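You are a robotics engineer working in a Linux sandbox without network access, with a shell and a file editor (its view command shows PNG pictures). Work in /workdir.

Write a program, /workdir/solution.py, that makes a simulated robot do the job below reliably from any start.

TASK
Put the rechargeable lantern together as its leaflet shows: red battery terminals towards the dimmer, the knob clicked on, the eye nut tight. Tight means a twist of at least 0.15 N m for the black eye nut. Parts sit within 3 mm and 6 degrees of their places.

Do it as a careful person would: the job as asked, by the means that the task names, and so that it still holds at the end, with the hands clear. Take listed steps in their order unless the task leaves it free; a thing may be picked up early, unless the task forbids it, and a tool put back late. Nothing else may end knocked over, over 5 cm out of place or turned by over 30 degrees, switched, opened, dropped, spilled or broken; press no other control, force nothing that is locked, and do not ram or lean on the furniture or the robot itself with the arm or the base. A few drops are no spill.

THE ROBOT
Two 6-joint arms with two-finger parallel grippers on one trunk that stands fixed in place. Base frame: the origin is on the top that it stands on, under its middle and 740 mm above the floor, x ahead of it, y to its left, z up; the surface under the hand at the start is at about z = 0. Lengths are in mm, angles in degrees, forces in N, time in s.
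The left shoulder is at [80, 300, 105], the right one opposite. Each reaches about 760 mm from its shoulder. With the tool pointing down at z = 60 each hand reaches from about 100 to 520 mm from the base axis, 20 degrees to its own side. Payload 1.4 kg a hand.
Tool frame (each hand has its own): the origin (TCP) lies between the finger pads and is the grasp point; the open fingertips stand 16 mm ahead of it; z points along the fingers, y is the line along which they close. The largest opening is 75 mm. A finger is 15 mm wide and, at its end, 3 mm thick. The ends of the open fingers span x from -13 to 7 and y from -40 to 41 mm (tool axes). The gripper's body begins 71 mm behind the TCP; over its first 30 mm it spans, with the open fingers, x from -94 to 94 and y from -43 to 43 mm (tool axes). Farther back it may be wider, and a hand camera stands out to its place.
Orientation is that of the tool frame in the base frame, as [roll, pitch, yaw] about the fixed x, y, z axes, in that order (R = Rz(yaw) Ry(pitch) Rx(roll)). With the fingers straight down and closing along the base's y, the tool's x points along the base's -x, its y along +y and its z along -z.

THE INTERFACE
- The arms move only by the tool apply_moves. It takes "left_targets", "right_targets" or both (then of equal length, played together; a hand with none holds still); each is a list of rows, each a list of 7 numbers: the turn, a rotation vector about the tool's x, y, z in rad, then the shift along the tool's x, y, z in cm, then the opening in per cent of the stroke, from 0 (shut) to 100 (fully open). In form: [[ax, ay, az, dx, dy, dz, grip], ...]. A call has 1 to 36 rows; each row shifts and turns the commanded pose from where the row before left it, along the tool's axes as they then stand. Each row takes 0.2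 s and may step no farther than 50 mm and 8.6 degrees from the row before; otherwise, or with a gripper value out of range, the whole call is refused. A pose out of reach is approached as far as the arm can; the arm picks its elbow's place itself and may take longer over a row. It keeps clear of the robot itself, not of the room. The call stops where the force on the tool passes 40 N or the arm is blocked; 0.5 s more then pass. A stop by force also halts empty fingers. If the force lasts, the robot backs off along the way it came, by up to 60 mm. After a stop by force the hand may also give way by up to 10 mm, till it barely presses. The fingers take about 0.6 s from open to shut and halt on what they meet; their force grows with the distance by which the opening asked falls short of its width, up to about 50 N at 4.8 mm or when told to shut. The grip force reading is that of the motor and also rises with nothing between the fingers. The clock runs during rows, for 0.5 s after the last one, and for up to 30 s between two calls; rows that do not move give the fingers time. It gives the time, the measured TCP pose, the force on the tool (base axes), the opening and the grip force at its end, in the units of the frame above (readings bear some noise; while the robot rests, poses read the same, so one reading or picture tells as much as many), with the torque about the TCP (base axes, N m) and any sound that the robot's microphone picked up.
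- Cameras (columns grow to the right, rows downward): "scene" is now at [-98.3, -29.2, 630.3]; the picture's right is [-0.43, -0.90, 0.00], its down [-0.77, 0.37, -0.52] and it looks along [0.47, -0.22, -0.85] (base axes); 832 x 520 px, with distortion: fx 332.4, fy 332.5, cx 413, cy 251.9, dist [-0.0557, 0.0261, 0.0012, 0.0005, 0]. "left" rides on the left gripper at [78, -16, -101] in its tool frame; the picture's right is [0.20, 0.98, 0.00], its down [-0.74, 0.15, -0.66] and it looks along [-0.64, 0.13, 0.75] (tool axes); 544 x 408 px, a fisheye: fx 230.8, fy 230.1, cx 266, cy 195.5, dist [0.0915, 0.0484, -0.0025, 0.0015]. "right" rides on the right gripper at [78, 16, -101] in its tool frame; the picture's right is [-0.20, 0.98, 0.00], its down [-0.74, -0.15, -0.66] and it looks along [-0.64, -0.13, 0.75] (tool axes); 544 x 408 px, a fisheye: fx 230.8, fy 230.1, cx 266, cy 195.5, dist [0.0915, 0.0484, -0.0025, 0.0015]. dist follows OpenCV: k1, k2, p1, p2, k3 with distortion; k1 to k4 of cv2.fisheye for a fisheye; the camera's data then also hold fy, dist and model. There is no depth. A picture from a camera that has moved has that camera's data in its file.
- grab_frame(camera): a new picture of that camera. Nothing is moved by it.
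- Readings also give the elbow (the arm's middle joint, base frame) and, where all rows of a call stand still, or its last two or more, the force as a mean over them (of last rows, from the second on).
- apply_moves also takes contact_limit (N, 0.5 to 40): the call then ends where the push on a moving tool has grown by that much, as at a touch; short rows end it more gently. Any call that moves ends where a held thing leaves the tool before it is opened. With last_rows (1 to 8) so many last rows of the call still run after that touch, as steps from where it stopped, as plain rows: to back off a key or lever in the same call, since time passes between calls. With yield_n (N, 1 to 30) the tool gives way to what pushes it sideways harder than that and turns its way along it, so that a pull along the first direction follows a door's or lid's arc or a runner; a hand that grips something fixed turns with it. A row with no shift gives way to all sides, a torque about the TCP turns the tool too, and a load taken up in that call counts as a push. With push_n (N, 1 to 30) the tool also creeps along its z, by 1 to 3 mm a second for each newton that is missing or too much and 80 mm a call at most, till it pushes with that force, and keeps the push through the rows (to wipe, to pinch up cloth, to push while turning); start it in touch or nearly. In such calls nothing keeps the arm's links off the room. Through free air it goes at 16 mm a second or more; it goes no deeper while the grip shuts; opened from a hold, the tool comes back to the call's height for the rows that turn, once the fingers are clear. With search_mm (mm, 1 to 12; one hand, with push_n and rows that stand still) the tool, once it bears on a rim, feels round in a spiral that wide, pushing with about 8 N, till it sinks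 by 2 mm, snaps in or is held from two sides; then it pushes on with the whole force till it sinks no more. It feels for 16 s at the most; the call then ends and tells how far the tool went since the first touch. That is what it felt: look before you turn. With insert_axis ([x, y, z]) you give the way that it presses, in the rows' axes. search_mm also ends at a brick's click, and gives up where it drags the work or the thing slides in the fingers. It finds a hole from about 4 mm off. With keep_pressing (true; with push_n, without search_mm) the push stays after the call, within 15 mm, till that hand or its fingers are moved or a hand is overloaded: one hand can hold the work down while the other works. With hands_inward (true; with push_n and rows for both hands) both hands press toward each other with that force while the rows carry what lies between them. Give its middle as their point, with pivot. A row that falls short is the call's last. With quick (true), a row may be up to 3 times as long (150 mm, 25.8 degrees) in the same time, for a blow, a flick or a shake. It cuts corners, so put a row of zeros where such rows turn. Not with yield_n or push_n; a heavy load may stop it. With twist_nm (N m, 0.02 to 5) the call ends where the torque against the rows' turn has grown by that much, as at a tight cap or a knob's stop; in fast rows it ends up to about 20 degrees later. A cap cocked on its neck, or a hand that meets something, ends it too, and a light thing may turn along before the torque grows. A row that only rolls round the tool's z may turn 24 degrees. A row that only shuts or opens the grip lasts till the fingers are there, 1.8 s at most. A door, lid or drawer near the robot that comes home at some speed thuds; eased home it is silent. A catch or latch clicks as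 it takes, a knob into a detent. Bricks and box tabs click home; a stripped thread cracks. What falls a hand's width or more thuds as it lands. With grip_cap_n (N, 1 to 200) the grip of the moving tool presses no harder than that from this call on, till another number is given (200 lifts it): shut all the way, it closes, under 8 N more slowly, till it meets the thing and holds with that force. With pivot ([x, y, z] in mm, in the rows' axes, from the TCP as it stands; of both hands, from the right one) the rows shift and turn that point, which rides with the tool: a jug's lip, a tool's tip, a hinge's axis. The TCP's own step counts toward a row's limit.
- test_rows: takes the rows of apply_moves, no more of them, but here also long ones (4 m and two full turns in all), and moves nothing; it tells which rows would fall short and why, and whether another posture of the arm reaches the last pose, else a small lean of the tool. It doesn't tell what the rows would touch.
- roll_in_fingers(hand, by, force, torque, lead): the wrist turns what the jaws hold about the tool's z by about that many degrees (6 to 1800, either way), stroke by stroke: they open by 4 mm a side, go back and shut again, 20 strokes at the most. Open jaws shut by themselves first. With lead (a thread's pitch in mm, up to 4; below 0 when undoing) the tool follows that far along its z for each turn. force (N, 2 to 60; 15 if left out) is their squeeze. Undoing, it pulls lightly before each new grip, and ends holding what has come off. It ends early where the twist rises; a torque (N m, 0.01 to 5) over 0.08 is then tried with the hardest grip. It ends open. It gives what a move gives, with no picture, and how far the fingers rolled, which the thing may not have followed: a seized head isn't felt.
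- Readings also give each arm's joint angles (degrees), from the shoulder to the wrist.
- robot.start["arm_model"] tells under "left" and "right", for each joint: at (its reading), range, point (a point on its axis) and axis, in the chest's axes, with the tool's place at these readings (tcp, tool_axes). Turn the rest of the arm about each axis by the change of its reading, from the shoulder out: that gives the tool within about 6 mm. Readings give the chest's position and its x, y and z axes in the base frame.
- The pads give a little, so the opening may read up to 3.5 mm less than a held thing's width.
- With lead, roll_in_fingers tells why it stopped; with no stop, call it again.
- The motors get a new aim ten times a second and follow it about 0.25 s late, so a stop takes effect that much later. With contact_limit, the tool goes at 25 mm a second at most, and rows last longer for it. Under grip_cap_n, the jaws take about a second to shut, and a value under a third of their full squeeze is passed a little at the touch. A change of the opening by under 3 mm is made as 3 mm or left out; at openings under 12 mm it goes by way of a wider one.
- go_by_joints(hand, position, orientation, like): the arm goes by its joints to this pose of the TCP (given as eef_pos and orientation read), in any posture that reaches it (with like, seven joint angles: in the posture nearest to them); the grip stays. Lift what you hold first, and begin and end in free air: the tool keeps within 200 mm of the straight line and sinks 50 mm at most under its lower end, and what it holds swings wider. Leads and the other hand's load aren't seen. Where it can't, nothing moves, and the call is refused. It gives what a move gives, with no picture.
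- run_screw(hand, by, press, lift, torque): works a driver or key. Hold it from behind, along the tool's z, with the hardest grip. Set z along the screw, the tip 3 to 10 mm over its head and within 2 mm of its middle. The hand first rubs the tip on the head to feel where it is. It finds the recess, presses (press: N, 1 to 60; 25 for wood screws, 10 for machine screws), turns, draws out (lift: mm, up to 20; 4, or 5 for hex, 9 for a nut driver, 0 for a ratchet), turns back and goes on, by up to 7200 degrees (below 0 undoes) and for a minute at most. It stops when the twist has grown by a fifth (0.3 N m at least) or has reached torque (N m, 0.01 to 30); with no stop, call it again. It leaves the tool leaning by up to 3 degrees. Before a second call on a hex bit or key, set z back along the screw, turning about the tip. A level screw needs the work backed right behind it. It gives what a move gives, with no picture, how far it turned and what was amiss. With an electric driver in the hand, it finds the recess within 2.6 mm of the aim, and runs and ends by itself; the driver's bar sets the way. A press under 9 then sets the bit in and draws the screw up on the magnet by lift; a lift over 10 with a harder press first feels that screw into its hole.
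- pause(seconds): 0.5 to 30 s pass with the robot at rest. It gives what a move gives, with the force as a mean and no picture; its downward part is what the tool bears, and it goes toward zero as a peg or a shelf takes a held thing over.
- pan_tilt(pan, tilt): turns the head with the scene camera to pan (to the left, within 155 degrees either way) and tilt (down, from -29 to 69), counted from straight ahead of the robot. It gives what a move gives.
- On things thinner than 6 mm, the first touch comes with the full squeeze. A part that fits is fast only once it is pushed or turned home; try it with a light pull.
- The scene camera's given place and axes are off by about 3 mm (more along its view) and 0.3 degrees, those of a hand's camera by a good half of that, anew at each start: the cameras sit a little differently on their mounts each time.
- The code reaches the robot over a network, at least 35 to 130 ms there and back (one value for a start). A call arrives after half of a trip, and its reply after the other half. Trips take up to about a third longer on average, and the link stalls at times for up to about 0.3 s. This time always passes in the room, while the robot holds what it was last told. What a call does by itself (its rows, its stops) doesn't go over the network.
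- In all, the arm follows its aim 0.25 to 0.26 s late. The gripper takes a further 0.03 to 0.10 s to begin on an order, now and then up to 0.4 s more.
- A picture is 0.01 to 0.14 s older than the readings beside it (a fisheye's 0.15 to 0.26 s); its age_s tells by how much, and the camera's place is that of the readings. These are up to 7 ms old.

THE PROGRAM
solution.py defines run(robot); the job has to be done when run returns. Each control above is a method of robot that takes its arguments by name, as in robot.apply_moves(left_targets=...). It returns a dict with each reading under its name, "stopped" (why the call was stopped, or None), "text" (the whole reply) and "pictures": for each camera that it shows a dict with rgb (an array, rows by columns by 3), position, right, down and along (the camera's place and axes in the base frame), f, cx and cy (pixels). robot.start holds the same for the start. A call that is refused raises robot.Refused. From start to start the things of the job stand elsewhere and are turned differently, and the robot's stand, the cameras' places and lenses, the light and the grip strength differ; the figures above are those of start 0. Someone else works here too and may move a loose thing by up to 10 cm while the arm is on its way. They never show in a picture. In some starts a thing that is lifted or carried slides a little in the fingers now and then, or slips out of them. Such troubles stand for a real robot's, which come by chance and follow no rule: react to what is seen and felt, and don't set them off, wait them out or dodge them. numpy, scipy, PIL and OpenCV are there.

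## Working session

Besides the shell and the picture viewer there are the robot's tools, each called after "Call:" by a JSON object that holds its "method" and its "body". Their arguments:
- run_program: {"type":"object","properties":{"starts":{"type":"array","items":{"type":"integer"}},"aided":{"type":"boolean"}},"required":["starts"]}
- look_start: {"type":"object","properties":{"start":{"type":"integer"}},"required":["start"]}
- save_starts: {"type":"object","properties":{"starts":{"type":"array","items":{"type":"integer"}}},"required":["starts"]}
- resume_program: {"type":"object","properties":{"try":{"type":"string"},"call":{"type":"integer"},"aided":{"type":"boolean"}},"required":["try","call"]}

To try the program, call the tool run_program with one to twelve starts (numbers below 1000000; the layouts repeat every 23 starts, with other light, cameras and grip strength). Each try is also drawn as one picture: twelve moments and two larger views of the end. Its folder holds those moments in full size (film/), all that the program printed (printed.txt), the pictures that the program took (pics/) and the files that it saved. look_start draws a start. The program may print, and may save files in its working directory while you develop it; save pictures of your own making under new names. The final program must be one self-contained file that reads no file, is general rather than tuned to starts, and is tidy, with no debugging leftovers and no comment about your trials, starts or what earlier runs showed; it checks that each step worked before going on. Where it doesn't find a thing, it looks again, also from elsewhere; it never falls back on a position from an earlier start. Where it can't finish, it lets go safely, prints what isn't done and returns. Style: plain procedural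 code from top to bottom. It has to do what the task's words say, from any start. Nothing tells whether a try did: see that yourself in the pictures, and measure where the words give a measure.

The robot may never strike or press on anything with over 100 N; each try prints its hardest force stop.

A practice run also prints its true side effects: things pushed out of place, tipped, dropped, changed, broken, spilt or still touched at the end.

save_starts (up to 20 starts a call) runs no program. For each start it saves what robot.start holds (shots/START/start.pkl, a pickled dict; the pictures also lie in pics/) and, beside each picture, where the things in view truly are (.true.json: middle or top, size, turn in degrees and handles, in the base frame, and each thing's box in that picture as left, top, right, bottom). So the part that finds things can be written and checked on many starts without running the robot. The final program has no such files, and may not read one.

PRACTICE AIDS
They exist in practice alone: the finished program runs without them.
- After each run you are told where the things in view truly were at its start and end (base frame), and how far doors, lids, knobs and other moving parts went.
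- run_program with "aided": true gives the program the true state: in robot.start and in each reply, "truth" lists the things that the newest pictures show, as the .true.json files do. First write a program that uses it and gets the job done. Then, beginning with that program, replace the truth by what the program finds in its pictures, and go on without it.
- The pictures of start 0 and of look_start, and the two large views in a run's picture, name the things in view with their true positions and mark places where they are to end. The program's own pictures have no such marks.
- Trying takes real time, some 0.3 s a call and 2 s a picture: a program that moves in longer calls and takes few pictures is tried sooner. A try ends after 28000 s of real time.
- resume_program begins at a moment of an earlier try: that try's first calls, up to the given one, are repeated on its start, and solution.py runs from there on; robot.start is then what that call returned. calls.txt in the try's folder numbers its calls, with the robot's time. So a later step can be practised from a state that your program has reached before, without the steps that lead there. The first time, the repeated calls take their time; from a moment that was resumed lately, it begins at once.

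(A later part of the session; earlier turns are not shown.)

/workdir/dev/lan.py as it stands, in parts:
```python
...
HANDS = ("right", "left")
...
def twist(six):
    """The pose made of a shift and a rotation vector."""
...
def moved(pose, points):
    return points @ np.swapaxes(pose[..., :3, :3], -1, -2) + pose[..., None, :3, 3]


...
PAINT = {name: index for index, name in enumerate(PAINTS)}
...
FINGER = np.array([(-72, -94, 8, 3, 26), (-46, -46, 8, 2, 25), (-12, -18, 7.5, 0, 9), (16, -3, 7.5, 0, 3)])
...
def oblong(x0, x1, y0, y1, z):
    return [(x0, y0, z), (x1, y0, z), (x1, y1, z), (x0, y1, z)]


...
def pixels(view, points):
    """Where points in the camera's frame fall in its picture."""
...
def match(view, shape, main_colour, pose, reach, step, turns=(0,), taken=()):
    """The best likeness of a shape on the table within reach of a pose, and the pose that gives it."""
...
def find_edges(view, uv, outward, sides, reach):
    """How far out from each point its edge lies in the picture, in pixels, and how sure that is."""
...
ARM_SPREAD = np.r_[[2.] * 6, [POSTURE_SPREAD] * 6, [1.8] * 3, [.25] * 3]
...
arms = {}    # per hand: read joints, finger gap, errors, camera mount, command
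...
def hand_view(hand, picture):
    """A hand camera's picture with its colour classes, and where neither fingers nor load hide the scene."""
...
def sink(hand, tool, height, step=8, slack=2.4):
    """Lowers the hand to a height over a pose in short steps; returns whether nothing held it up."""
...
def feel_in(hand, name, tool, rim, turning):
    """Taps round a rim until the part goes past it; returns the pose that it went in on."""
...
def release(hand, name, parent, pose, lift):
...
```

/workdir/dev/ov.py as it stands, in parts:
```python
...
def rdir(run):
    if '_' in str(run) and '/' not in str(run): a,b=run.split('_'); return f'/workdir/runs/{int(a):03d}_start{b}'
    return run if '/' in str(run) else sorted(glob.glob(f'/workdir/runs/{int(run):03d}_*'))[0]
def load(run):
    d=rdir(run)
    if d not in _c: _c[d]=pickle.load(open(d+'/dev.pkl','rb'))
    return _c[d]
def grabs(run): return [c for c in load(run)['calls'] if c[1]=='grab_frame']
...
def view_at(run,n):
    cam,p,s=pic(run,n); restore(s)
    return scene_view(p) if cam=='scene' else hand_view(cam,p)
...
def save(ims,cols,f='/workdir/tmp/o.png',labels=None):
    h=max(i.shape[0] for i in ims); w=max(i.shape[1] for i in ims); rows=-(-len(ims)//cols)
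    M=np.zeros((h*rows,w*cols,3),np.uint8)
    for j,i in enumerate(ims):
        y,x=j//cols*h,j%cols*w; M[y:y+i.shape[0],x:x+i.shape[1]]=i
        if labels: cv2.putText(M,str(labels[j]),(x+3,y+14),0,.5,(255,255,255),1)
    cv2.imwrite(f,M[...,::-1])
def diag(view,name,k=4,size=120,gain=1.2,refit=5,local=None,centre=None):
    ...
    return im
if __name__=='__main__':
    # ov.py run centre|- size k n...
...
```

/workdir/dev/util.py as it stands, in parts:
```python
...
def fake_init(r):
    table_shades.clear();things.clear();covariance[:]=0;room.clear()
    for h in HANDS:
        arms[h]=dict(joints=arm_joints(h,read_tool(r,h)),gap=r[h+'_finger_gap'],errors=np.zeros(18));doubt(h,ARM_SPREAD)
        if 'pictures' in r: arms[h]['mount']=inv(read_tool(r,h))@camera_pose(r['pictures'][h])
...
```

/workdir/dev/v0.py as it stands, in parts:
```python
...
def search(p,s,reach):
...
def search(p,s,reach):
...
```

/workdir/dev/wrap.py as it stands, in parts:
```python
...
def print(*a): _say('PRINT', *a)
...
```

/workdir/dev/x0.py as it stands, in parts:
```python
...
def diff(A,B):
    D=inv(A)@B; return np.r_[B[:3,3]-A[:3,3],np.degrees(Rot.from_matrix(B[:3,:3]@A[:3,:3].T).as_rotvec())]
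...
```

View /workdir/tmp/o.png

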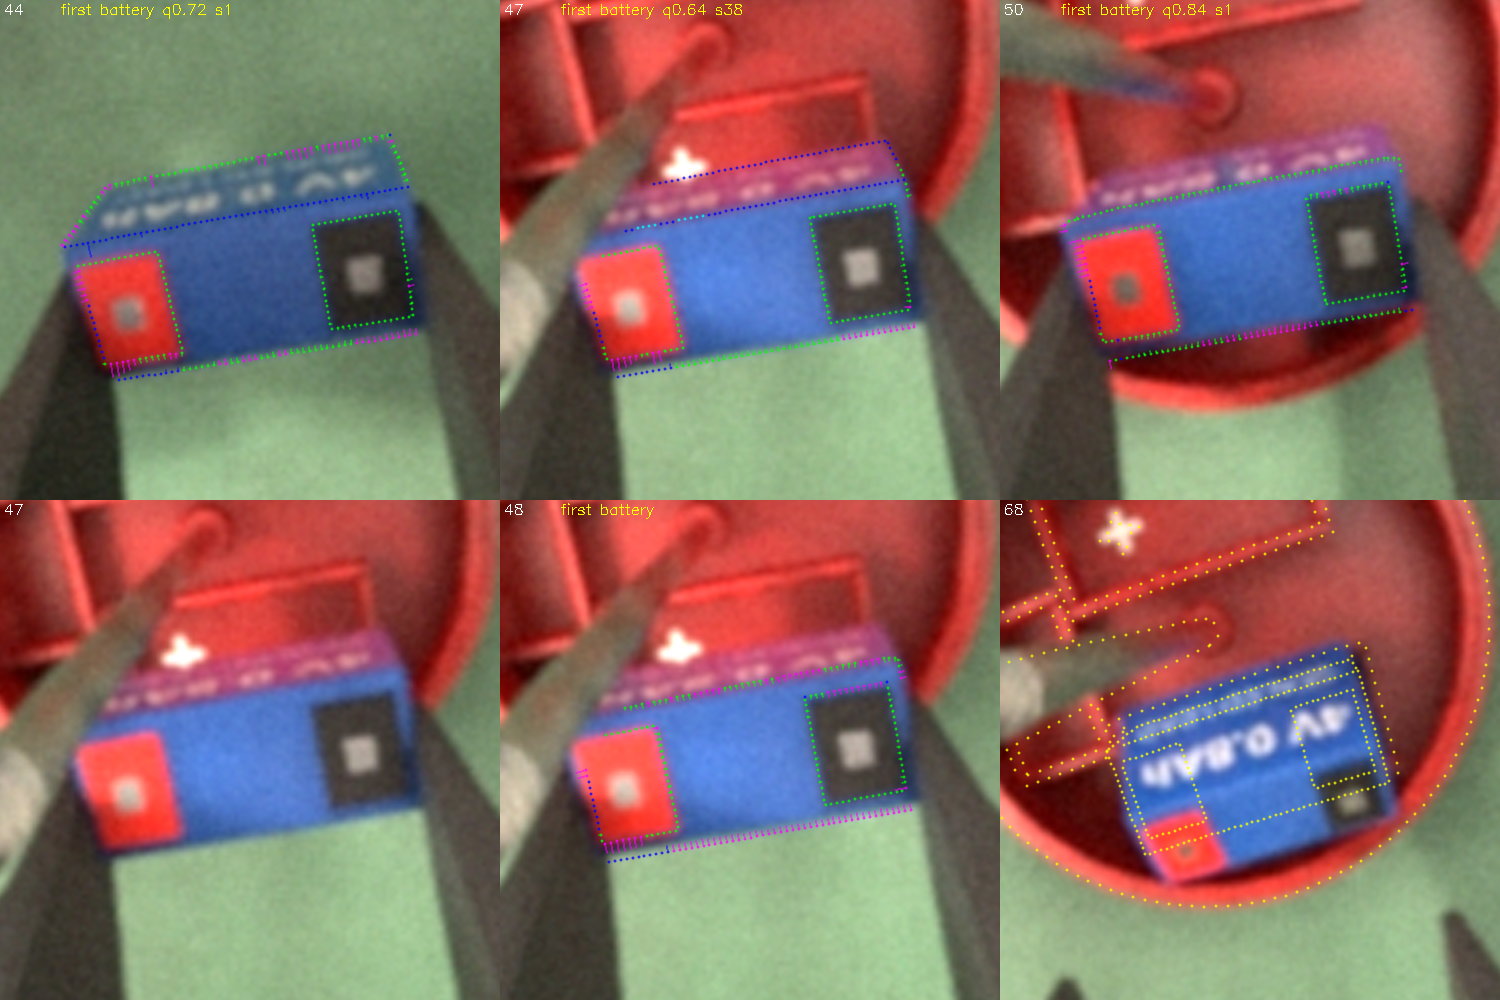

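```bash
cd /workdir/dev; cat > mv.py <<'E'
from ov import *
import sys
from scipy.optimize import linear_sum_assignment as lsa
# things whose true place changed while they were far from both hands, and true slides of held things
KN = dict(base='base', battery='battery', dimmer='switch', deck='deck', knob='knob', reflector='reflector', column='column', globe='globe', hood='hood', nut='eye nut')
for r in sys.argv[1:]:
    d=load(r); last={}
    print('==',r)
    for n,k,kw,c in d['calls']:
        t=c.get('truth')
        if not t or 'left_eef_pos' not in c: continue
        cnt={}
        for x in t: cnt.setdefault(x['name'],[]).append(x)
        for name,xs in cnt.items():
            old=last.setdefault(name,[])
            P=[np.array(x['centre'],float) for x in xs]
            if len(P)>len(old) or len(P)<len(old):
                if len(P)>len(old): last[name]=[[p,n,999] for p in P]
                continue
            i,j=lsa(np.array([[norm(p-o[0]) for o in old] for p in P]))
            for a,b in zip(i,j):
                p,x=P[a],xs[a]; near=min(norm(p-np.array(c[h+'_eef_pos'])) for h in HANDS); dist=norm(p-old[b][0])
                if dist>6 and near>(130 if 'base' in name else 75): print(n,name,old[b][0],'(call',old[b][1],') ->',p,x['yaw'],x['tilt'],'near',round(old[b][2]),round(near))
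                old[b]=[p,n,near]
E
python3 mv.py 20_47 20_48 20_50 20_56 20_65 20_66 | head -40; for s in 47 48 50 56 65 66; do echo $s; grep -h "check_hold" /workdir/runs/020_start$s/log.txt | sed 's/ \+/ /g' | python3 -c "
import sys,re
for l in sys.stdin:
    m=re.search(r'd\[(.*?)\]',l)
    if not m or 'False' in l: print(l.strip()[:200]); continue
    v=[abs(float(x)) for x in m.group(1).split()]
    if max(v[:3])>1.6 or max(v[3:5])>1.6: print(l.strip()[:200])
"; done
```

```text
== 20_47
== 20_48
605 clear globe [ 572. -146.   42.] (call 603 ) -> [ 618. -173.   42.] 81.0 0 near 330 141
== 20_50
351 blue battery [366.  28.  24.] (call 350 ) -> [356.  31.  35.] 113.0 18 near 154 127
351 blue battery [388. -18.  22.] (call 350 ) -> [376. -16.  45.] 113.0 19 near 155 126
353 blue battery [356.  31.  35.] (call 351 ) -> [324.  17.  22.] 117.0 1 near 127 146
353 blue battery [376. -16.  45.] (call 351 ) -> [347. -30.  21.] 117.0 0 near 126 131
353 dimmer switch [369.  33. 133.] (call 351 ) -> [347. -47.  54.] 18.0 22 near 51 96
353 lantern deck [332.  19. 138.] (call 351 ) -> [338.  -7.  54.] 15.0 8 near 21 106
353 reflector ring [330.  19. 150.] (call 351 ) -> [337.  -5.  66.] -124.0 8 near 10 96
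353 yellow dimmer knob [364.  35. 157.] (call 351 ) -> [345. -38.  76.] -29.0 22 near 41 75
548 lamp column [336.  -5. 187.] (call 547 ) -> [338.  -5. 105.] 149.0 1 near 33 114
573 lantern base [338.  -5.  79.] (call 571 ) -> [334. -15.  79.] 113.0 0 near 96 143
573 blue battery [324.  17.  22.] (call 571 ) -> [321.   8.  21.] 113.0 0 near 156 203
573 blue battery [347. -30.  21.] (call 571 ) -> [342. -40.  21.] 113.0 0 near 156 203
573 dimmer switch [347. -47.  54.] (call 571 ) -> [343. -55.  53.] 23.0 18 near 127 174
573 lantern deck [338.  -7.  54.] (call 571 ) -> [334. -16.  53.] 12.0 8 near 121 169
573 reflector ring [337.  -5.  65.] (call 571 ) -> [333. -15.  65.] -92.0 8 near 110 157
573 yellow dimmer knob [345. -38.  77.] (call 571 ) -> [341. -48.  77.] -26.0 18 near 103 149
598 lamp column [331. -16. 170.] (call 597 ) -> [333. -14. 104.] 120.0 0 near 17 82
622 lantern base [334. -15.  79.] (call 620 ) -> [333. -53.  79.] 75.0 0 near 98 150
622 blue battery [321.   8.  21.] (call 620 ) -> [338. -28.  21.] 74.0 0 near 159 205
622 blue battery [342. -40.  21.] (call 620 ) -> [324. -78.  21.] 75.0 0 near 158 213
622 dimmer switch [343. -55.  53.] (call 620 ) -> [317. -90.  53.] -16.0 18 near 130 187
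622 lantern deck [334. -16.  53.] (call 620 ) -> [333. -54.  53.] -25.0 8 near 124 176
622 reflector ring [333. -15.  65.] (call 620 ) -> [334. -53.  65.] -131.0 8 near 112 164
622 yellow dimmer knob [341. -48.  77.] (call 620 ) -> [320. -83.  76.] -64.0 18 near 105 163
== 20_56
== 20_65
== 20_66
47
[ 47] check_hold(right,first battery) -> True q0.80 s7 d[ 6.61 -0.26 -3.88 -0.29 -13.66 0.84] held [-12.53 -0.09 38.11] mid [ 352.12 -164.49 62.53] yaw -38 tilt 14.0 TRUE [355.0, -157.0, 64.0] -38.0 3
[ 169] check_hold(right,dimmer) -> True q0.88 s2 d[ 0.08 0.7 -3.35 2.89 -0.26 -1.15] held [18.51 0.35 31.95] mid [ 300.45 -179.94 78.13] yaw -40 tilt 3.3 TRUE [304.0, -175.0, 79.0] -37.0 2
[ 214] check_hold(right,deck) -> True q0.88 s3 d[-0.11 0.07 -5.1 -0.26 0.14 -2.93] held [-17.13 0.31 42.94] mid [324.41 -50.69 177.56] yaw -42 tilt 0.5 TRUE [323.0, -45.0, 177.0] -41.0 1
48
[ 44] check_hold(right,first battery) -> True q0.91 s2 d[-1.82 -0.98 0.89 0.01 5.84 1.62] held [21.52 0.98 28.84] mid [485.4 -98.28 64.91] yaw 170 tilt 5.0 TRUE [486.0, -94.0, 64.0] 169.0 1
[ 46] check_hold(right,first battery) -> True q0.75 s5 d[-0.88 0.12 0.49 0.19 3.94 -1.62] held [20.54 0.89 29.1 ] mid [ 384.69 -229.71 70.51] yaw -96 tilt 3.1 TRUE [388.0, -228.0, 70.0] -96.0 8
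50
[ 574] check_hold(right,column) -> True q0.75 s5 d[ 0.53 -1.02 3.72 2.4 -0.43 7.36] held [17.54 1.24 51.73] mid [341.12 -7.37 200.42] yaw 123 tilt 3.1 TRUE [333.0, -10.0, 206.0] 134.0 4
[ 623] check_hold(right,column) -> True q0.52 s6 d[-3.66 -8.95 5.45 -6.38 2.6 0.3 ] held [16.21 -1.76 54.98] mid [344.2 -12.99 202.31] yaw -172 tilt 6.9 TRUE [338.0, -19.0, 206.0] -165.0 18
56
65
[ 60] check_hold(left,first battery) -> True q0.61 s6 d[-1.62 0.47 -0.72 0.17 -0.03 0.18] held [ 7.09 1.62 34.14] mid [498.48 133.93 68.47] yaw -112 tilt 0.3 TRUE [498.0, 131.0, 69.0] -113.0 1
[ 91] check_hold(left,first battery) -> True q0.76 s2 d[ 0.59 0. -0.29 0.07 -2.23 0.58] held [24.28 0.83 28.03] mid [197.89 -80.71 68.95] yaw -171 tilt 4.0 TRUE [196.0, -85.0, 66.0] -171.0 2
[ 102] check_hold(left,first battery) -> True q0.74 s7 d[-1.33 -0.49 0.08 -0.67 2.97 1.97] held [23.75 1.21 28.63] mid [323.33 99.4 69.25] yaw 72 tilt 2.8 TRUE [323.0, 97.0, 71.0] 70.0 2
66
```

```bash
cd /workdir/dev; for s in 47 48 50 56 65 66; do echo == $s; python3 - <<E
import re
L=open('/workdir/runs/020_start$s/log.txt').read().split('\n')
plan=None; taps=[]
for i,l in enumerate(L):
    if '-> (' in l and 'tilt' in l: plan=l.split('->')[1].strip()
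    if 'feel_in(' in l and 'TROUBLE' not in l:
        n0=int(l[1:5]); j=i+1; first=None
        while j<len(L) and not re.match(r'\[ *\d+\] +(-> <|TROUBLE)',L[j]):
            if first is None and 'sink(' in L[j]: first=L[j].split('->')[1].strip()
            j+=1
        a=re.search(r'<(.*?)>',l).group(1).split(','); b=re.search(r'<(.*?)>',L[j]) if j<len(L) else None
        d=[round(float(y)-float(x),1) for x,y in zip(a,b.group(1).split(','))] if b else None
        taps.append(f"{int(L[j][1:5])-n0 if j<len(L) else '?'}c {first} {d and d[:2]+d[3:]}")
    if 'release(' in l and ',base,<' in l:
        s=[x for x in L[max(0,i-40):i] if 'sink(' in x][-1]
        print(l[1:5],l.split(',')[1][:10].ljust(10),plan,'|',s.split('->')[1].strip(),'|',taps); taps=[]
E
done
```

```text
== 47
  63 first batt (right,(3,15,18),None) tilt 15 | False h 5.2 | ['8c False h 8.3 [-0.3, -0.5, 0.0]']
 107 second bat (right,(3,19,0),None) tilt 35 | False h 0.2 | ['9c False h 7.2 [-0.4, -0.6, 0.0]']
 184 dimmer     (right,(1,4,27),None) tilt -40 | False h 1.8 | ['9c False h 6.7 [-0.3, -0.6, 0.0]']
 243 deck       (right,(0,18,2),None) tilt 30 | True h -0.2 | ['4c True h 108.7 [0.0, 0.0, 0.0]', '4c True h 8.2 [0.0, 0.0, 0.0]']
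 286 knob       (right,(0,16,15),None) tilt 20 | True h -1.2 | ['4c True h 2.4 [0.0, 0.0, 0.0]']
 343 reflector  (right,(0,16,30),None) tilt 20 | False h 6.9 | ['4c True h 7.1 [0.0, 0.0, 0.0]']
 390 column     (right,(0,5,14),None) tilt -35 | True h -0.3 | ['4c True h 92.6 [0.0, 0.0, 0.0]']
 425 globe      (right,(0,7,13),None) tilt -25 | False h 0.1 | ['4c True h 2.9 [0.0, 0.0, 0.0]']
 473 hood       (right,(0,7,16),None) tilt -25 | False h 0.8 | ['4c True h 26.1 [0.0, 0.0, 0.0]', '10c False h 7.4 [0.0, -0.7, 0.0]']
== 48
  96 first batt (right,(3,3,0),None) tilt -45 | True h -0.3 | ['6c False h 12.1 [0.4, 0.0, 0.0]']
 159 second bat (right,(1,14,27),None) tilt 10 | False h 1.1 | ['5c True h 5.4 [0.0, 0.0, 0.0]']
 201 dimmer     (right,(1,4,27),None) tilt -40 | True h -0.5 | ['9c False h 7.8 [-0.4, 0.4, 0.0]']
 336 deck       (left,(0,1,23),None) tilt -55 | False h 5.0 | ['58c False h 118.8 [2.1, -1.0, 0.0]', '20c False h 17.0 [-0.4, 0.0, 3.0]']
 380 knob       (right,(0,11,15),None) tilt -5 | True h -0.2 | ['5c False h 8.5 [0.1, -0.4, 0.0]']
 550 reflector  (right,(0,16,7),None) tilt 20 | True h 5.3 | ['22c False h 11.9 [-1.3, 0.2, 0.0]']
 599 column     (right,(0,8,7),None) tilt -20 | False h 1.0 | ['4c True h 92.5 [0.0, 0.0, 0.0]']
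 640 globe      (right,(0,5,19),None) tilt -35 | True h -0.6 | ['4c True h 4.2 [0.0, 0.0, 0.0]']
 689 hood       (right,(0,2,17),None) tilt -50 | False h 0.3 | ['5c True h 25.9 [0.0, 0.0, 0.0]', '4c True h 0.3 [0.0, 0.0, 0.0]']
== 50
 136 first batt (left,(3,2,0),None) tilt -50 | False h 0.7 | ['13c False h 6.5 [0.6, -0.7, 0.0]']
 172 second bat (left,(1,13,27),None) tilt 5 | False h 0.1 | ['4c True h 4.7 [0.0, 0.0, 0.0]']
 209 dimmer     (left,(2,2,15),None) tilt -50 | True h -1.2 | ['4c True h 5.0 [0.0, 0.0, 0.0]']
 260 deck       (left,(0,18,26),None) tilt 30 | False h 3.6 | ['4c True h 109.1 [0.0, 0.0, 0.0]', '7c False h 12.0 [0.0, 0.1, -1.0]']
 305 knob       (left,(0,15,2),None) tilt 15 | True h -0.3 | ['6c False h 8.1 [0.5, 0.1, 0.0]']
 347 reflector  (right,(0,17,8),None) tilt 25 | True h 4.0 | ['4c True h 5.5 [0.0, 0.0, 0.0]']
 546 column     (left,(0,7,0),None) tilt -25 | False h 87.0 | ['4c True h 92.0 [0.0, 0.0, 0.0]']
 596 column     (right,(0,7,10),None) tilt -25 | False h 74.8 | ['3c True h 93.6 [0.0, 0.0, 0.0]']
== 56
  86 first batt (right,(3,15,18),None) tilt 15 | False h 0.4 | ['4c True h 4.9 [0.0, 0.0, 0.0]']
== 65
 203 first batt (right,(1,12,27),None) tilt 0 | True h -0.4 | ['8c False h 8.4 [0.6, 0.1, 0.0]']
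 328 second bat (right,(3,2,18),None) tilt -50 | False h 0.9 | ['63c False h 7.5 [-1.2, 2.1, 0.0]']
 407 dimmer     (right,(2,11,6),None) tilt -5 | True h -2.7 | ['11c False h 7.3 [0.2, -0.9, 0.0]']
 461 deck       (left,(0,19,14),None) tilt 35 | False h 1.1 | ['3c True h 104.7 [0.0, 0.0, 0.0]', '4c True h 6.0 [0.0, 0.0, 0.0]']
 503 knob       (left,(0,10,7),None) tilt -10 | True h -0.7 | ['4c True h 1.6 [0.0, 0.0, 0.0]']
== 66
 135 first batt (right,(3,15,18),None) tilt 15 | False h 0.7 | ['11c False h 9.0 [0.8, -0.3, 0.0]']
 168 second bat (right,(1,14,27),None) tilt 10 | False h 0.4 | ['4c True h 4.3 [0.0, 0.0, 0.0]']
 292 dimmer     (right,(1,4,27),None) tilt -40 | False h 0.5 | ['4c True h 4.8 [0.0, 0.0, 0.0]']
 348 deck       (right,(0,17,1),None) tilt 25 | False h 0.1 | ['4c True h 109.4 [0.0, 0.0, 0.0]', '8c False h 9.7 [0.1, 0.1, -1.0]']
```

```bash
cd /workdir/dev; cat > tb.py <<'E'
from ov import *
import sys,re,collections
r=sys.argv[1]; d=load(r)
T={n:c['time'] for n,k,kw,c in d['calls'] if 'time' in c}; ns=sorted(T)
rows=sum(len(next(v for a,v in kw.items() if a.endswith('targets'))) for n,k,kw,c in d['calls'] if k=='apply_moves')
print('sim',T[ns[-1]],'calls',collections.Counter(k for n,k,kw,c in d['calls']),'rows',rows)
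# attribute each call to the log line that ends it
lines=[(int(l[1:5]),l[6:].strip()) for l in open(rdir(r)+'/log.txt') if re.match(r'\[ *\d+\]',l)]
tot=collections.Counter(); cnt=collections.Counter(); prev=0; pn=0
for n,l in lines:
    if n>pn:
        t=T[max([m for m in ns if m<=n] or [ns[0]])]; key=re.match(r'[^(]*',l).group(0)[:12]; tot[key]+=t-prev; cnt[key]+=n-pn; prev=t; pn=n
print([(k,round(v),cnt[k]) for k,v in tot.most_common(14)])
E
python3 tb.py 20_48; python3 tb.py 20_47; python3 - <<'E'
import pickle
d=pickle.load(open('/workdir/runs/021_start23/rows.pkl','rb'))
print(type(d),len(d)); k=0
for x in d:
    t=[y for y in x if isinstance(y,str) and len(y)>12]
    if t and 'every row' not in t[0]:
        k+=1
        if k in (1,30,90): print(t)
E
grep -n "test_rows" -B12 -A8 /workdir/runs/021_start23/solution.py | tail -40
```

```text
sim 1605.1 calls Counter({'apply_moves': 831, 'grab_frame': 163, 'pan_tilt': 6}) rows 4897
[('travel', 433, 93), ('settle', 282, 206), ('glide', 233, 191), ('set_gap', 226, 134), ('turn_nut', 201, 140), ('refine', 106, 62), ('check_hold', 45, 49), ('examine', 33, 10), ('back_off', 9, 5), ('-> ', 6, 6), ('-> 290.0', 6, 1), ('survey', 5, 6), ('place_part', 5, 5), ('put_down', 5, 5)]
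sim 3670.9 calls Counter({'apply_moves': 999, 'grab_frame': 474, 'pan_tilt': 295}) rows 11630
[('travel', 2146, 400), ('park', 386, 394), ('set_gap', 232, 152), ('turn_nut', 200, 146), ('-> ', 194, 190), ('settle', 174, 129), ('glide', 134, 113), ('refine', 111, 60), ('check_hold', 33, 36), ('examine', 31, 9), ('place_part', 9, 9), ('-> 240.0', 6, 1), ('survey', 5, 6), ('!! heard: sn', 4, 4)]
<class 'list'> 520
1968-            p = centre[:2] + r * np.array([np.cos(np.radians(a)), np.sin(np.radians(a))])
1969-            T = shift(*p, rng.choice([15, 30, 50, 120, 190])) @ pointing_down(rng.uniform(0, 360), rng.uniform(-55, 35))
1970-            q = arm_joints(hand, T)
1971-            if joint_room(q) < 2 or q[2] < 28: continue
1972-            near = clearance(hand, q, 40, ROBOT_SOLIDS + arm_solids(other_hand(hand)))[0]
1973-            if not -25 < near < 35: continue
1974-            via = arm_joints(hand, shift(z=70) @ T)
1975-            if joint_room(via) < 1: via = q + [0, -10, -10, 10, 0, 0]; via = via.clip(JOINT_LOW + 2, JOINT_HIGH - 2)
1976-            path = np.r_[np.linspace(start, via, 21), np.linspace(via, q, 16)[1:]]
1977-            poses = tool_pose(hand, path); steps = untwist(inv(poses[:-1]) @ poses[1:])
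1978-            gap = rng.choice([25, 40, 63])
1979-            rows = np.c_[np.radians(steps[:, 3:]), steps[:, :3] / 10, np.full(len(steps), gap / .75)]
1980:            try: text = robot._r.test_rows(**{hand + '_targets': rows.tolist()})
1981-            except robot.Refused as e: text = {'text': 'REFUSED ' + str(e)}
1982-            out.append((hand, path, gap, oj, {a: b for a, b in text.items() if a not in ('pictures', 'truth')})); k += 1
1983-    _pk.dump(out, open('rows.pkl', 'wb'))
```

```bash
cd /workdir/dev; python3 - <<'E'
import pickle,collections,re
d=pickle.load(open('/workdir/runs/021_start23/rows.pkl','rb'))
k=0; C=collections.Counter()
for x in d:
    t=x[4]; C[re.sub(r'[\d.]+','N',t['text'])[:70]]+=1
    if 'every row' not in t['text']:
        k+=1
        if k in (1,30): print(t)
print([x[4] for x in d if 'every row' in x[4]['text']][0]); print(C.most_common(8))
E
cat util.py | head -60; python3 sc3.py 2>&1 | head -3
```

```text
{'stopped': None, 'text': "right hand would fall short: row 18, 19, 20, 22, 23, 24, 25, 26, 27, 28, 29, 30, 31, 32, 33, 34, 35 (row 18: the arm would meet the robot's body; short by 15.0 mm and 2.0 degrees; another posture of the arm reaches the last pose)", 'right hand would fall short': "row 18, 19, 20, 22, 23, 24, 25, 26, 27, 28, 29, 30, 31, 32, 33, 34, 35 (row 18: the arm would meet the robot's body; short by 15.0 mm and 2.0 degrees; another posture of the arm reaches the last pose)"}
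{'stopped': None, 'text': "right hand would fall short: row 20, 27, 28, 29, 30, 31, 32, 33, 34, 35 (row 20: the arm would meet the robot's body; short by 18.0 mm and 2.0 degrees; no clear posture reaches the last pose from here)", 'right hand would fall short': "row 20, 27, 28, 29, 30, 31, 32, 33, 34, 35 (row 20: the arm would meet the robot's body; short by 18.0 mm and 2.0 degrees; no clear posture reaches the last pose from here)"}
{'stopped': None, 'text': 'every row is in reach', 'every row is in reach': ''}
[('every row is in reach', 245), ('right hand would fall short: row N, N, N, N, N, N, N, N, N, N, N, N, N', 60), ('left hand would fall short: row N, N, N, N, N, N, N, N, N, N, N, N, N,', 54), ('right hand would fall short: row N, N, N, N, N (row N: the arm would m', 14), ('left hand would fall short: row N, N, N (row N: the arm would meet the', 12), ('left hand would fall short: row N, N, N, N, N, N, N (row N: the arm wo', 10), ('right hand would fall short: row N, N, N, N, N, N, N, N (row N: the ar', 9), ('right hand would fall short: row N, N, N (row N: the arm would meet th', 8)]
import lan as L, pickle, json, glob, numpy as np, cv2, time
from lan import *
from mont import montage,label,crop
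np.set_printoptions(precision=2,suppress=True,linewidth=170)
TRUE={'lantern base':'base','blue battery':'battery','dimmer switch':'dimmer','lantern deck':'deck','reflector ring':'reflector','lamp column':'column','clear globe':'globe','lantern hood':'hood','black eye nut':'nut','yellow dimmer knob':'knob','lantern leaflet':'leaflet'}
def read_tool(r,h):
    T=shift(*r[h+'_eef_pos']);T[:3,:3]=Rotation.from_euler('xyz',r[h+'_orientation'],degrees=True).as_matrix();return T
def fake_init(r):
    table_shades.clear();things.clear();covariance[:]=0;room.clear()
    for h in HANDS:
        arms[h]=dict(joints=arm_joints(h,read_tool(r,h)),gap=r[h+'_finger_gap'],errors=np.zeros(18));doubt(h,ARM_SPREAD)
        if 'pictures' in r: arms[h]['mount']=inv(read_tool(r,h))@camera_pose(r['pictures'][h])
def layout(s):
    d={}
    for f in glob.glob(f'/workdir/shots/{s%23}/pics/*.true.json'):
        for t in json.load(open(f))['things']:
            if t['name'] in TRUE: d[t['name'],tuple(t['centre'])]=t
    return [(TRUE[t['name']],shift(*t['centre'][:2])@turn(Z,t['yaw'])) for t in d.values()]
def draw(im,view,shape,pose,col=(255,255,0)):
    uv=pixels(view,moved(inv(view['pose'])@pose,shape[0].reshape(-1,3)))
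    cv2.polylines(im,[cv2.convexHull(np.int32(uv.clip(-2000,2000)))],True,col,1)
[   8.    0.   22.  -23.  -16.   62.   82.   21.   51.   61.  112.   73.   11.   72.  -18.  113. -125.   38.   59.   77.]
ok [-20. -13.  -5.  -1.] bad [-3.  4.  8. 11. 15. 20.]
0 43 [12. 12. 13. 14.] [-14. -13. -12. -11.]
```

```bash
cd /workdir/dev; cat > /tmp/a.py <<'E'
import sys; sys.path.insert(0,'/workdir/dev')
from ov import *
ims=[];lab=[]
for s in (0,1,2):
  r=pickle.load(open(f'/workdir/shots/{s}/start.pkl','rb')); fake_init(r)
  for h in HANDS:
    v=hand_view(h,r['pictures'][h]); k=3
    im=cv2.resize(np.uint8((v['rgb']*1.6).clip(0,255)),None,fx=k,fy=k,interpolation=cv2.INTER_CUBIC)
    for side in (1,-1):
        rings=np.array([oblong(x0,x1,*sorted(side*(37.5+np.array([y0,y1]))),z) for z,x0,x1,y0,y1 in FINGER])
        uv=(pixels(v,moved(inv(arms[h]['mount']),rings.reshape(-1,3)))+.5)*k
        for u in uv: cv2.circle(im,tuple(np.int32(u).tolist()),2,(255,255,0),-1)
    ims.append(im[180*k:380*k,130*k:390*k]); lab.append(f'{s} {h}')
save(ims[:4],2,labels=lab)
E
python3 /tmp/a.py
```

```text
(no output)
```

View /workdir/tmp/o.png

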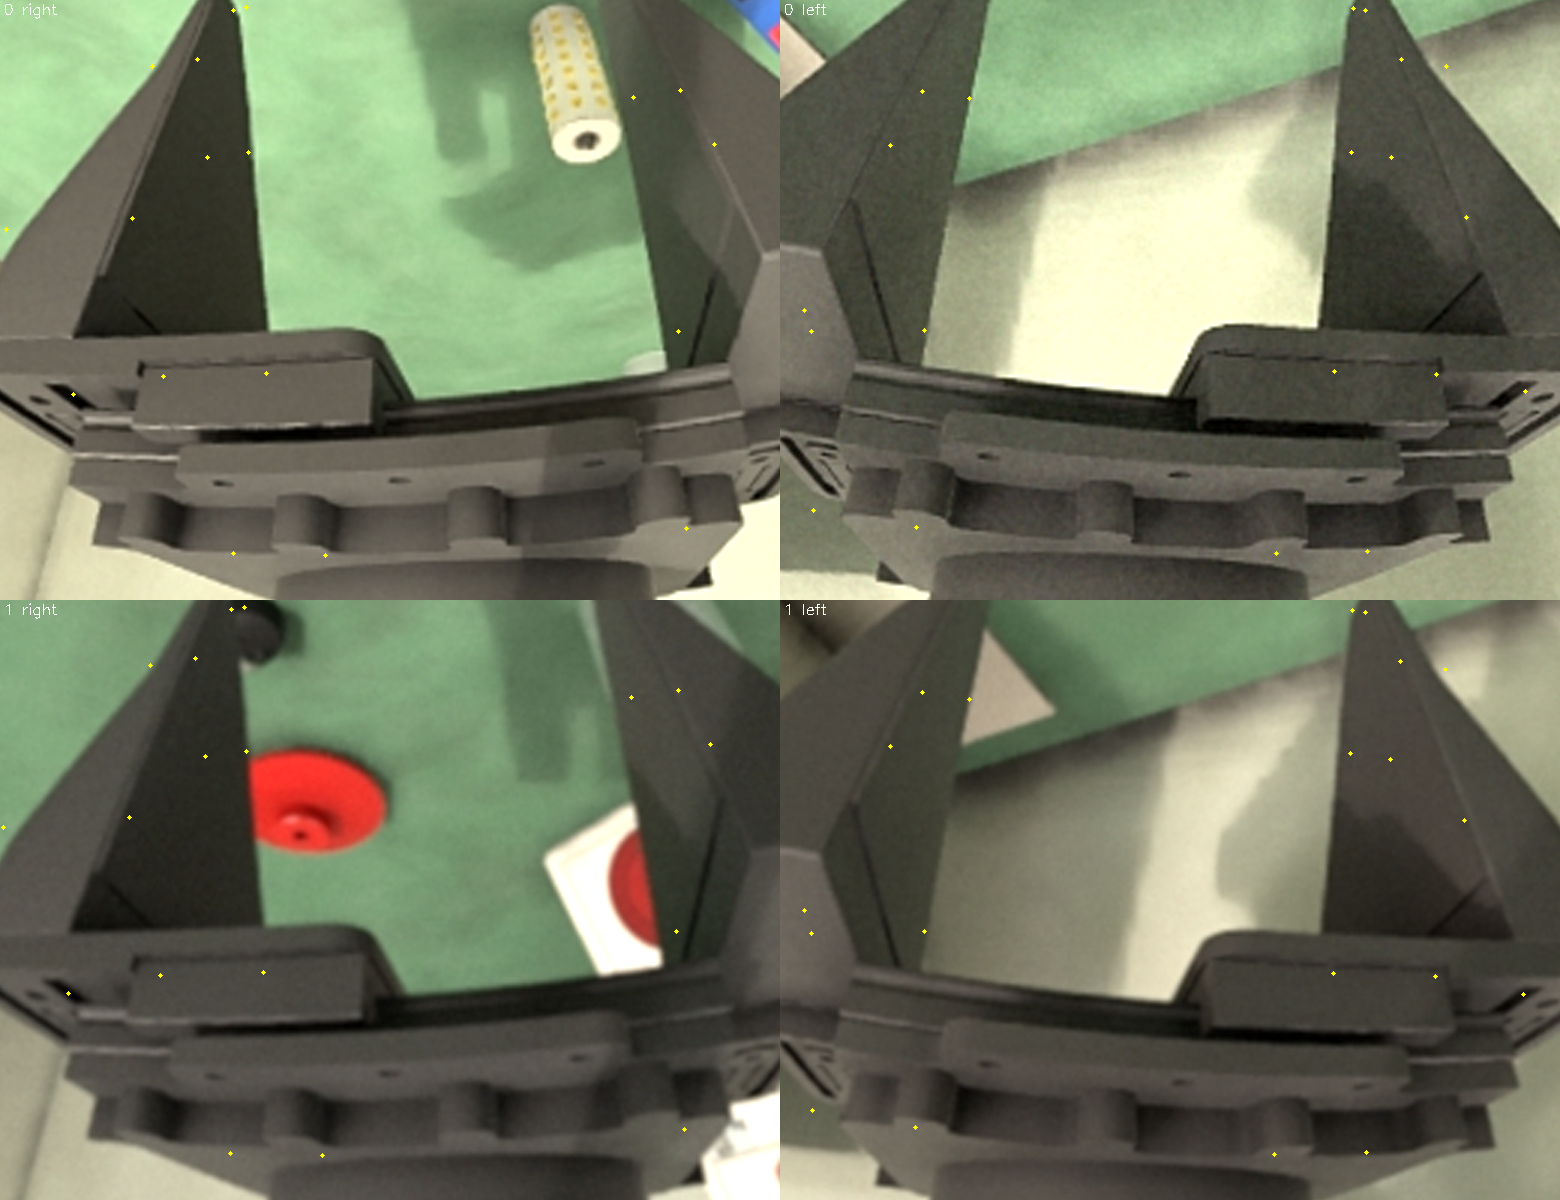

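```bash
cd /workdir/dev; ls /workdir/shots | wc -l; cat > /tmp/a.py <<'E'
import sys; sys.path.insert(0,'/workdir/dev')
from ov import *
ims=[];lab=[]
for s in (0,):
  r=pickle.load(open(f'/workdir/shots/{s}/start.pkl','rb')); fake_init(r)
  for h in ('right',):
    v=hand_view(h,r['pictures'][h]); k=5
    im=cv2.resize(np.uint8((v['rgb']*1.6).clip(0,255)),None,fx=k,fy=k,interpolation=cv2.INTER_CUBIC)
    for side in (1,-1):
        rings=np.array([oblong(x0,x1,*sorted(side*(37.5+np.array([y0,y1]))),z) for z,x0,x1,y0,y1 in FINGER]).reshape(-1,3)
        uv=(pixels(v,moved(inv(arms[h]['mount']),rings))+.5)*k
        for u,p in zip(uv,rings): cv2.circle(im,tuple(np.int32(u).tolist()),2,(255,255,0),-1); cv2.putText(im,'%.0f,%.0f,%.0f'%tuple(p),tuple(np.int32(u+4).tolist()),0,.4,(255,255,0),1)
    ims.append(im[140*k:310*k,110*k:420*k]); lab.append(f'{s} {h}')
    print(arms[h]['mount'], arms['left']['mount'])
save(ims[:4],1,labels=lab)
E
python3 /tmp/a.py
```

```text
23
[[  -0.2    -0.74   -0.64   77.78]
 [   0.98   -0.15   -0.13   14.99]
 [  -0.     -0.66    0.75 -100.16]
 [   0.      0.      0.      1.  ]] [[   0.2    -0.74   -0.64   78.46]
 [   0.98    0.15    0.13  -15.33]
 [   0.     -0.66    0.75 -100.75]
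 [   0.      0.      0.      1.  ]]
```

View /workdir/tmp/o.png

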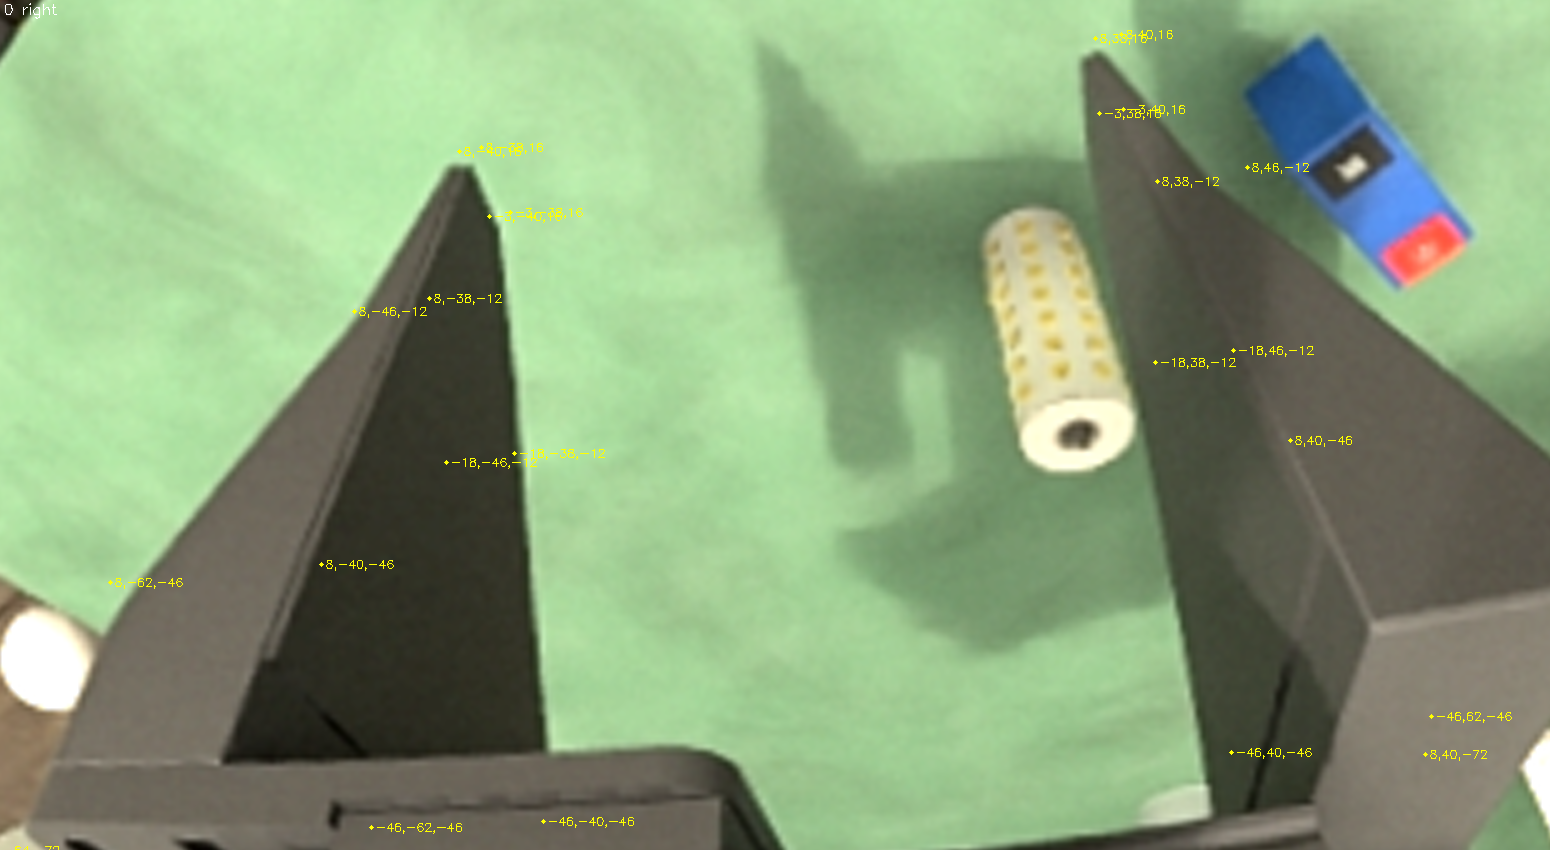

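```bash
cd /workdir/dev; cat > fg.py <<'E'
from ov import *
EDGE=np.array([(8,23,-42),(7.5,9,-12),(7.5,3,16),(7.5,0,16),(-3,0,16),(-18,0,-12),(-34,0,-33)],float)
def pts(E,gap):
    sh=np.arange(.1,1,.1)[:,None]
    a=(E[:-1,None]+sh*np.diff(E,axis=0)[:,None]).reshape(-1,3); b=a+np.repeat(np.diff(E,axis=0),len(sh),0)*1e-3
    return [np.concatenate([(p+[0,gap/2,0])*[1,s,1] for s in (1,-1)]) for p in (a,b)]
def align(v,h,E,err=None):
    a,b=pts(E,arms[h]['gap']); M=v['mount']; err=np.zeros(6) if err is None else err
    seen=lambda e,p: pixels(v,moved(inv(twist(e)@M),p))
    prior=np.diag(ARM_SPREAD[12:]**-2.); sides=np.tile([[PAINT['steel']],[PAINT['table']]],len(a))
    for reach in (9,6,4,2.5,1.5):
        uv=seen(err,a); t=seen(err,b)-uv; out=t[:,::-1]*[-1,1]/norm(t,axis=1,keepdims=True)*np.repeat([1,-1],len(a)//2)[:,None]
        off,sure=find_edges(v,uv,out,sides,reach)
        rows=((seen(err+1e-3*np.eye(6),a)-uv)*out).sum(2).T/1e-3; step=np.zeros(6)
        for width in np.geomspace(reach,max(.5,reach/3),6):
            w=sure/(1+((off-rows@step)/width)**2)**2/max(.6,width/2)**2
            K=rows.T@(rows*w[:,None])+prior; step=np.linalg.solve(K,rows.T@(off*w)-prior@err)
        err=err+step
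    return err,off-rows@step,w,uv+out*off[:,None],out,K
V=[]
for s in range(23):
    r=pickle.load(open(f'/workdir/shots/{s}/start.pkl','rb')); fake_init(r)
    for h in HANDS:
        v=hand_view(h,r['pictures'][h]); v['mount']=arms[h]['mount']; V.append((h,v,arms[h]['gap']))
if __name__=='__main__':
  print('gaps',set(x[2] for x in V)); print('given mount sd',np.std([v['mount'][:3,3] for h,v,g in V if h=='right'],0),np.mean([v['mount'][:3,3] for h,v,g in V if h=='right'],0))
  from scipy.optimize import least_squares
  E=EDGE.copy()
  for it in range(4):
    R=[align(v,h,E) for h,v,g in V]
    def res(x):
        E2=x[:E.size].reshape(-1,3); es=x[E.size:].reshape(-1,6); a=pts(E2,75)[0]; o=[]
        for (h,v,g),r,e in zip(V,R,es): o.append(((pixels(v,moved(inv(twist(e)@v['mount']),a))-r[3])*r[4]).sum(1)*np.sqrt(r[2]+.05*(abs(r[1])<2)))
        return np.r_[np.concatenate(o),(es/ARM_SPREAD[12:]).ravel()*3,((E2-EDGE)/3).ravel(),E2[3:5,1]*10,(E2[2:5,2].mean()-16)*.01]
    x=least_squares(res,np.r_[E.ravel(),np.concatenate([r[0] for r in R])],max_nfev=6).x
    E=x[:E.size].reshape(-1,3); es=x[E.size:].reshape(-1,6)
    print(E.round(1).tolist(),'agree',np.round(np.percentile([np.mean((abs(r[1])<.6)&(r[2]>.3)) for r in R],[0,10,50]),2))
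  print('mean',es[::2].mean(0),es[1::2].mean(0),'sd',es.std(0)); print('post sd',np.sqrt(np.diag(inv(R[0][5]))))
  print('resid',np.median([r[1] for r in R],0).reshape(2,-1,9).round(1)); np.save('/workdir/tmp/edge.npy',E)
  print('corr with given',[np.corrcoef(es[::2,j],[v['mount'][j,3] for h,v,g in V[::2]])[0,1].round(2) for j in range(3)])
E
time python3 fg.py
```

```text
gaps {75.1, 75.0, 74.9}
given mount sd [0.2  0.17 0.13] [  77.75   15.39 -100.04]
[[4.3, 24.3, -40.4], [7.8, 7.4, -13.5], [7.5, 2.6, 14.5], [6.8, -0.0, 15.0], [-4.0, -0.2, 14.6], [-21.3, -0.5, -14.9], [-37.7, 0.7, -30.7]] agree [0.47 0.51 0.56]
[[4.4, 23.5, -40.0], [8.0, 7.2, -13.7], [7.7, 2.5, 14.4], [6.9, -0.0, 14.9], [-3.9, -0.2, 14.2], [-21.1, 0.1, -7.2], [-38.8, 1.1, -28.3]] agree [0.59 0.69 0.76]
[[6.5, 21.1, -41.5], [8.0, 7.1, -13.3], [7.7, 2.5, 14.4], [6.9, -0.0, 14.8], [-3.7, -0.2, 14.2], [-18.9, 0.0, -3.2], [-40.5, 1.4, -28.1]] agree [0.77 0.84 0.89]
[[7.9, 19.3, -41.8], [8.0, 7.1, -12.9], [7.8, 2.4, 14.3], [6.9, -0.0, 14.8], [-3.5, -0.2, 14.2], [-17.6, -0.1, -1.8], [-40.5, 1.4, -27.7]] agree [0.82 0.89 0.94]
mean [ 0.14  0.76 -0.46 -0.02 -0.   -0.  ] [-0.12  0.65  0.44 -0.02  0.    0.01] sd [1.31 1.11 1.15 0.04 0.02 0.04]
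post sd [0.11 0.08 0.19 0.15 0.16 0.15]
resid [[[-0.2 -0.1 -0.1 -0.1  0.   0.1  0.1  0.1  0.2]
  [ 0.2  0.1  0.1  0.1  0.1  0.1  0.1  0.1  0.1]
  [-0.1 -0.   0.   0.1  0.1  0.1  0.  -0.1 -0.1]
  [-0.1 -0.  -0.  -0.   0.   0.  -0.  -0.  -0.1]
  [-0.1 -0.   0.  -0.   0.1  0.1  0.2  0.2  0.1]
  [ 0.   0.1  0.   0.   0.   0.   0.1  0.1  0.1]]

 [[-0.4 -0.3 -0.1 -0.1 -0.1 -0.  -0.   0.   0.1]
  [-0.  -0.  -0.  -0.  -0.  -0.   0.  -0.  -0. ]
  [-0.   0.   0.   0.1  0.1  0.1 -0.  -0.1 -0.1]
  [-0.  -0.   0.   0.   0.   0.   0.  -0.  -0.1]
  [-0.2 -0.1 -0.1 -0.   0.  -0.   0.1  0.1  0. ]
  [-0.1 -0.1 -0.  -0.1 -0.1 -0.1 -0.1  0.   0. ]]]
corr with given [np.float64(-0.31), np.float64(-0.45), np.float64(0.0)]
real	0m26.160s
user	0m30.684s
sys	0m0.692s
```

```bash
cd /workdir/dev; ls /workdir/runs/020_start47/pics | head -8; cat > /tmp/a.py <<'E'
import sys; sys.path.insert(0,'/workdir/dev')
from fg import *
E=np.load('/workdir/tmp/edge.npy')
for s in (47,48,50,56,65,66):
    r=f'20_{s}'; d=load(r)
    for h in HANDS:
        o=[]
        for c in [c for c in grabs(r) if c[2]['camera']==h and c[3]['state']['arms'][h]['gap']>74][:3]:
            v=view_at(r,c[0]); v['mount']=arms[h]['mount']; x=align(v,h,E); o.append(x[0][:3].round(1))
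        late=[]
        for c in [c for c in grabs(r) if c[2]['camera']==h and 55<c[3]['state']['arms'][h]['gap']<70][:1]:
            v=view_at(r,c[0]); v['mount']=arms[h]['mount']; x=align(v,h,E); late.append(x[0][:3].round(1))
        print(s,h,*o,'| gap60',*late,'EKF',d['end']['arms'][h]['errors'][12:15].round(1),'mount',arms[h]['mount'][:3,3].round(1))
E
python3 /tmp/a.py
```

```text
000_left.json
000_left.png
000_right.json
000_right.png
000_scene.json
000_scene.png
002_scene.json
002_scene.png
47 right [ 2.3  1.6 -2.8] [ 2.4  1.5 -2.6] [ 2.5  1.5 -2.8] | gap60 [ 2.3  1.5 -2.5] EKF [ 1.5  1.9 -3.4] mount [ 77.8  15.6 -99.6]
47 left [ 1.  -1.5 -0.1] [ 1.  -1.4 -0.1] [ 1.1 -1.5 -0.3] | gap60 [ 0.9 -1.5  0. ] EKF [ 0.1 -1.3 -2.2] mount [  78.5  -15.2 -100.7]
48 right [ 0.3 -1.1  0.2] [ 0.2 -1.2  0.3] [ 0.3 -1.2  0.2] | gap60 [ 0.1 -1.3  0.7] EKF [ 0.  -0.9 -0.3] mount [  78.    15.2 -100.1]
48 left [-1.   0.   0.4] [-0.9  0.   0.4] [-0.9  0.   0.4] | gap60 EKF [-2.  -0.9 -1. ] mount [  78.5  -15.4 -100.8]
50 right [ 0.1 -0.3 -3.5] [ 0.1 -0.2 -3.3] [ 0.1 -0.3 -3.3] | gap60 [ 0.1 -0.3 -3.5] EKF [-1.2  0.5 -4.1] mount [  77.8   15.5 -100.2]
50 left [-1.4  0.  -0.5] [-1.3  0.1 -0.3] [-1.4  0.1 -0.3] | gap60 [-1.5  0.2 -0. ] EKF [-2.3 -0.3 -2.7] mount [  78.5  -15.3 -100.8]
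56 right [-0.2 -0.   2.1] [-0.1 -0.1  2. ] [-0.1 -0.1  2.1] | gap60 [-0.4 -0.1  2.4] EKF [-1.3  0.3  1.7] mount [  77.8   15.3 -100.2]
56 left [ 0.6  0.3 -1.5] [ 0.6  0.3 -1.6] [ 0.5  0.3 -1.6] | gap60 [ 0.5  0.4 -1.4] EKF [-3.1 -0.9 -3.3] mount [  78.5  -15.5 -100.6]
65 right [0.5 0.3 0.4] [0.6 0.3 0.4] [0.6 0.3 0.6] | gap60 [0.3 0.3 1. ] EKF [-0.3  0.5  0.3] mount [ 77.9  15.4 -99.8]
65 left [ 0.3 -1.  -1.4] [ 0.3 -1.1 -1.8] [ 0.3 -1.1 -1.8] | gap60 [ 0.3 -1.  -1.5] EKF [-0.8 -0.8 -2.2] mount [  78.9  -15.1 -100.7]
66 right [-1.9  0.3 -1.4] [-1.9  0.2 -1.3] [-1.9  0.2 -1.5] | gap60 [-1.9  0.2 -1.5] EKF [-2.2  0.7 -2.8] mount [  78.1   15.4 -100. ]
66 left [-0.2  0.5 -0.2] [-0.2  0.5 -0.3] [-0.2  0.5 -0.3] | gap60 EKF [-1.   0.4  1.2] mount [  78.4  -15.6 -100.6]
```

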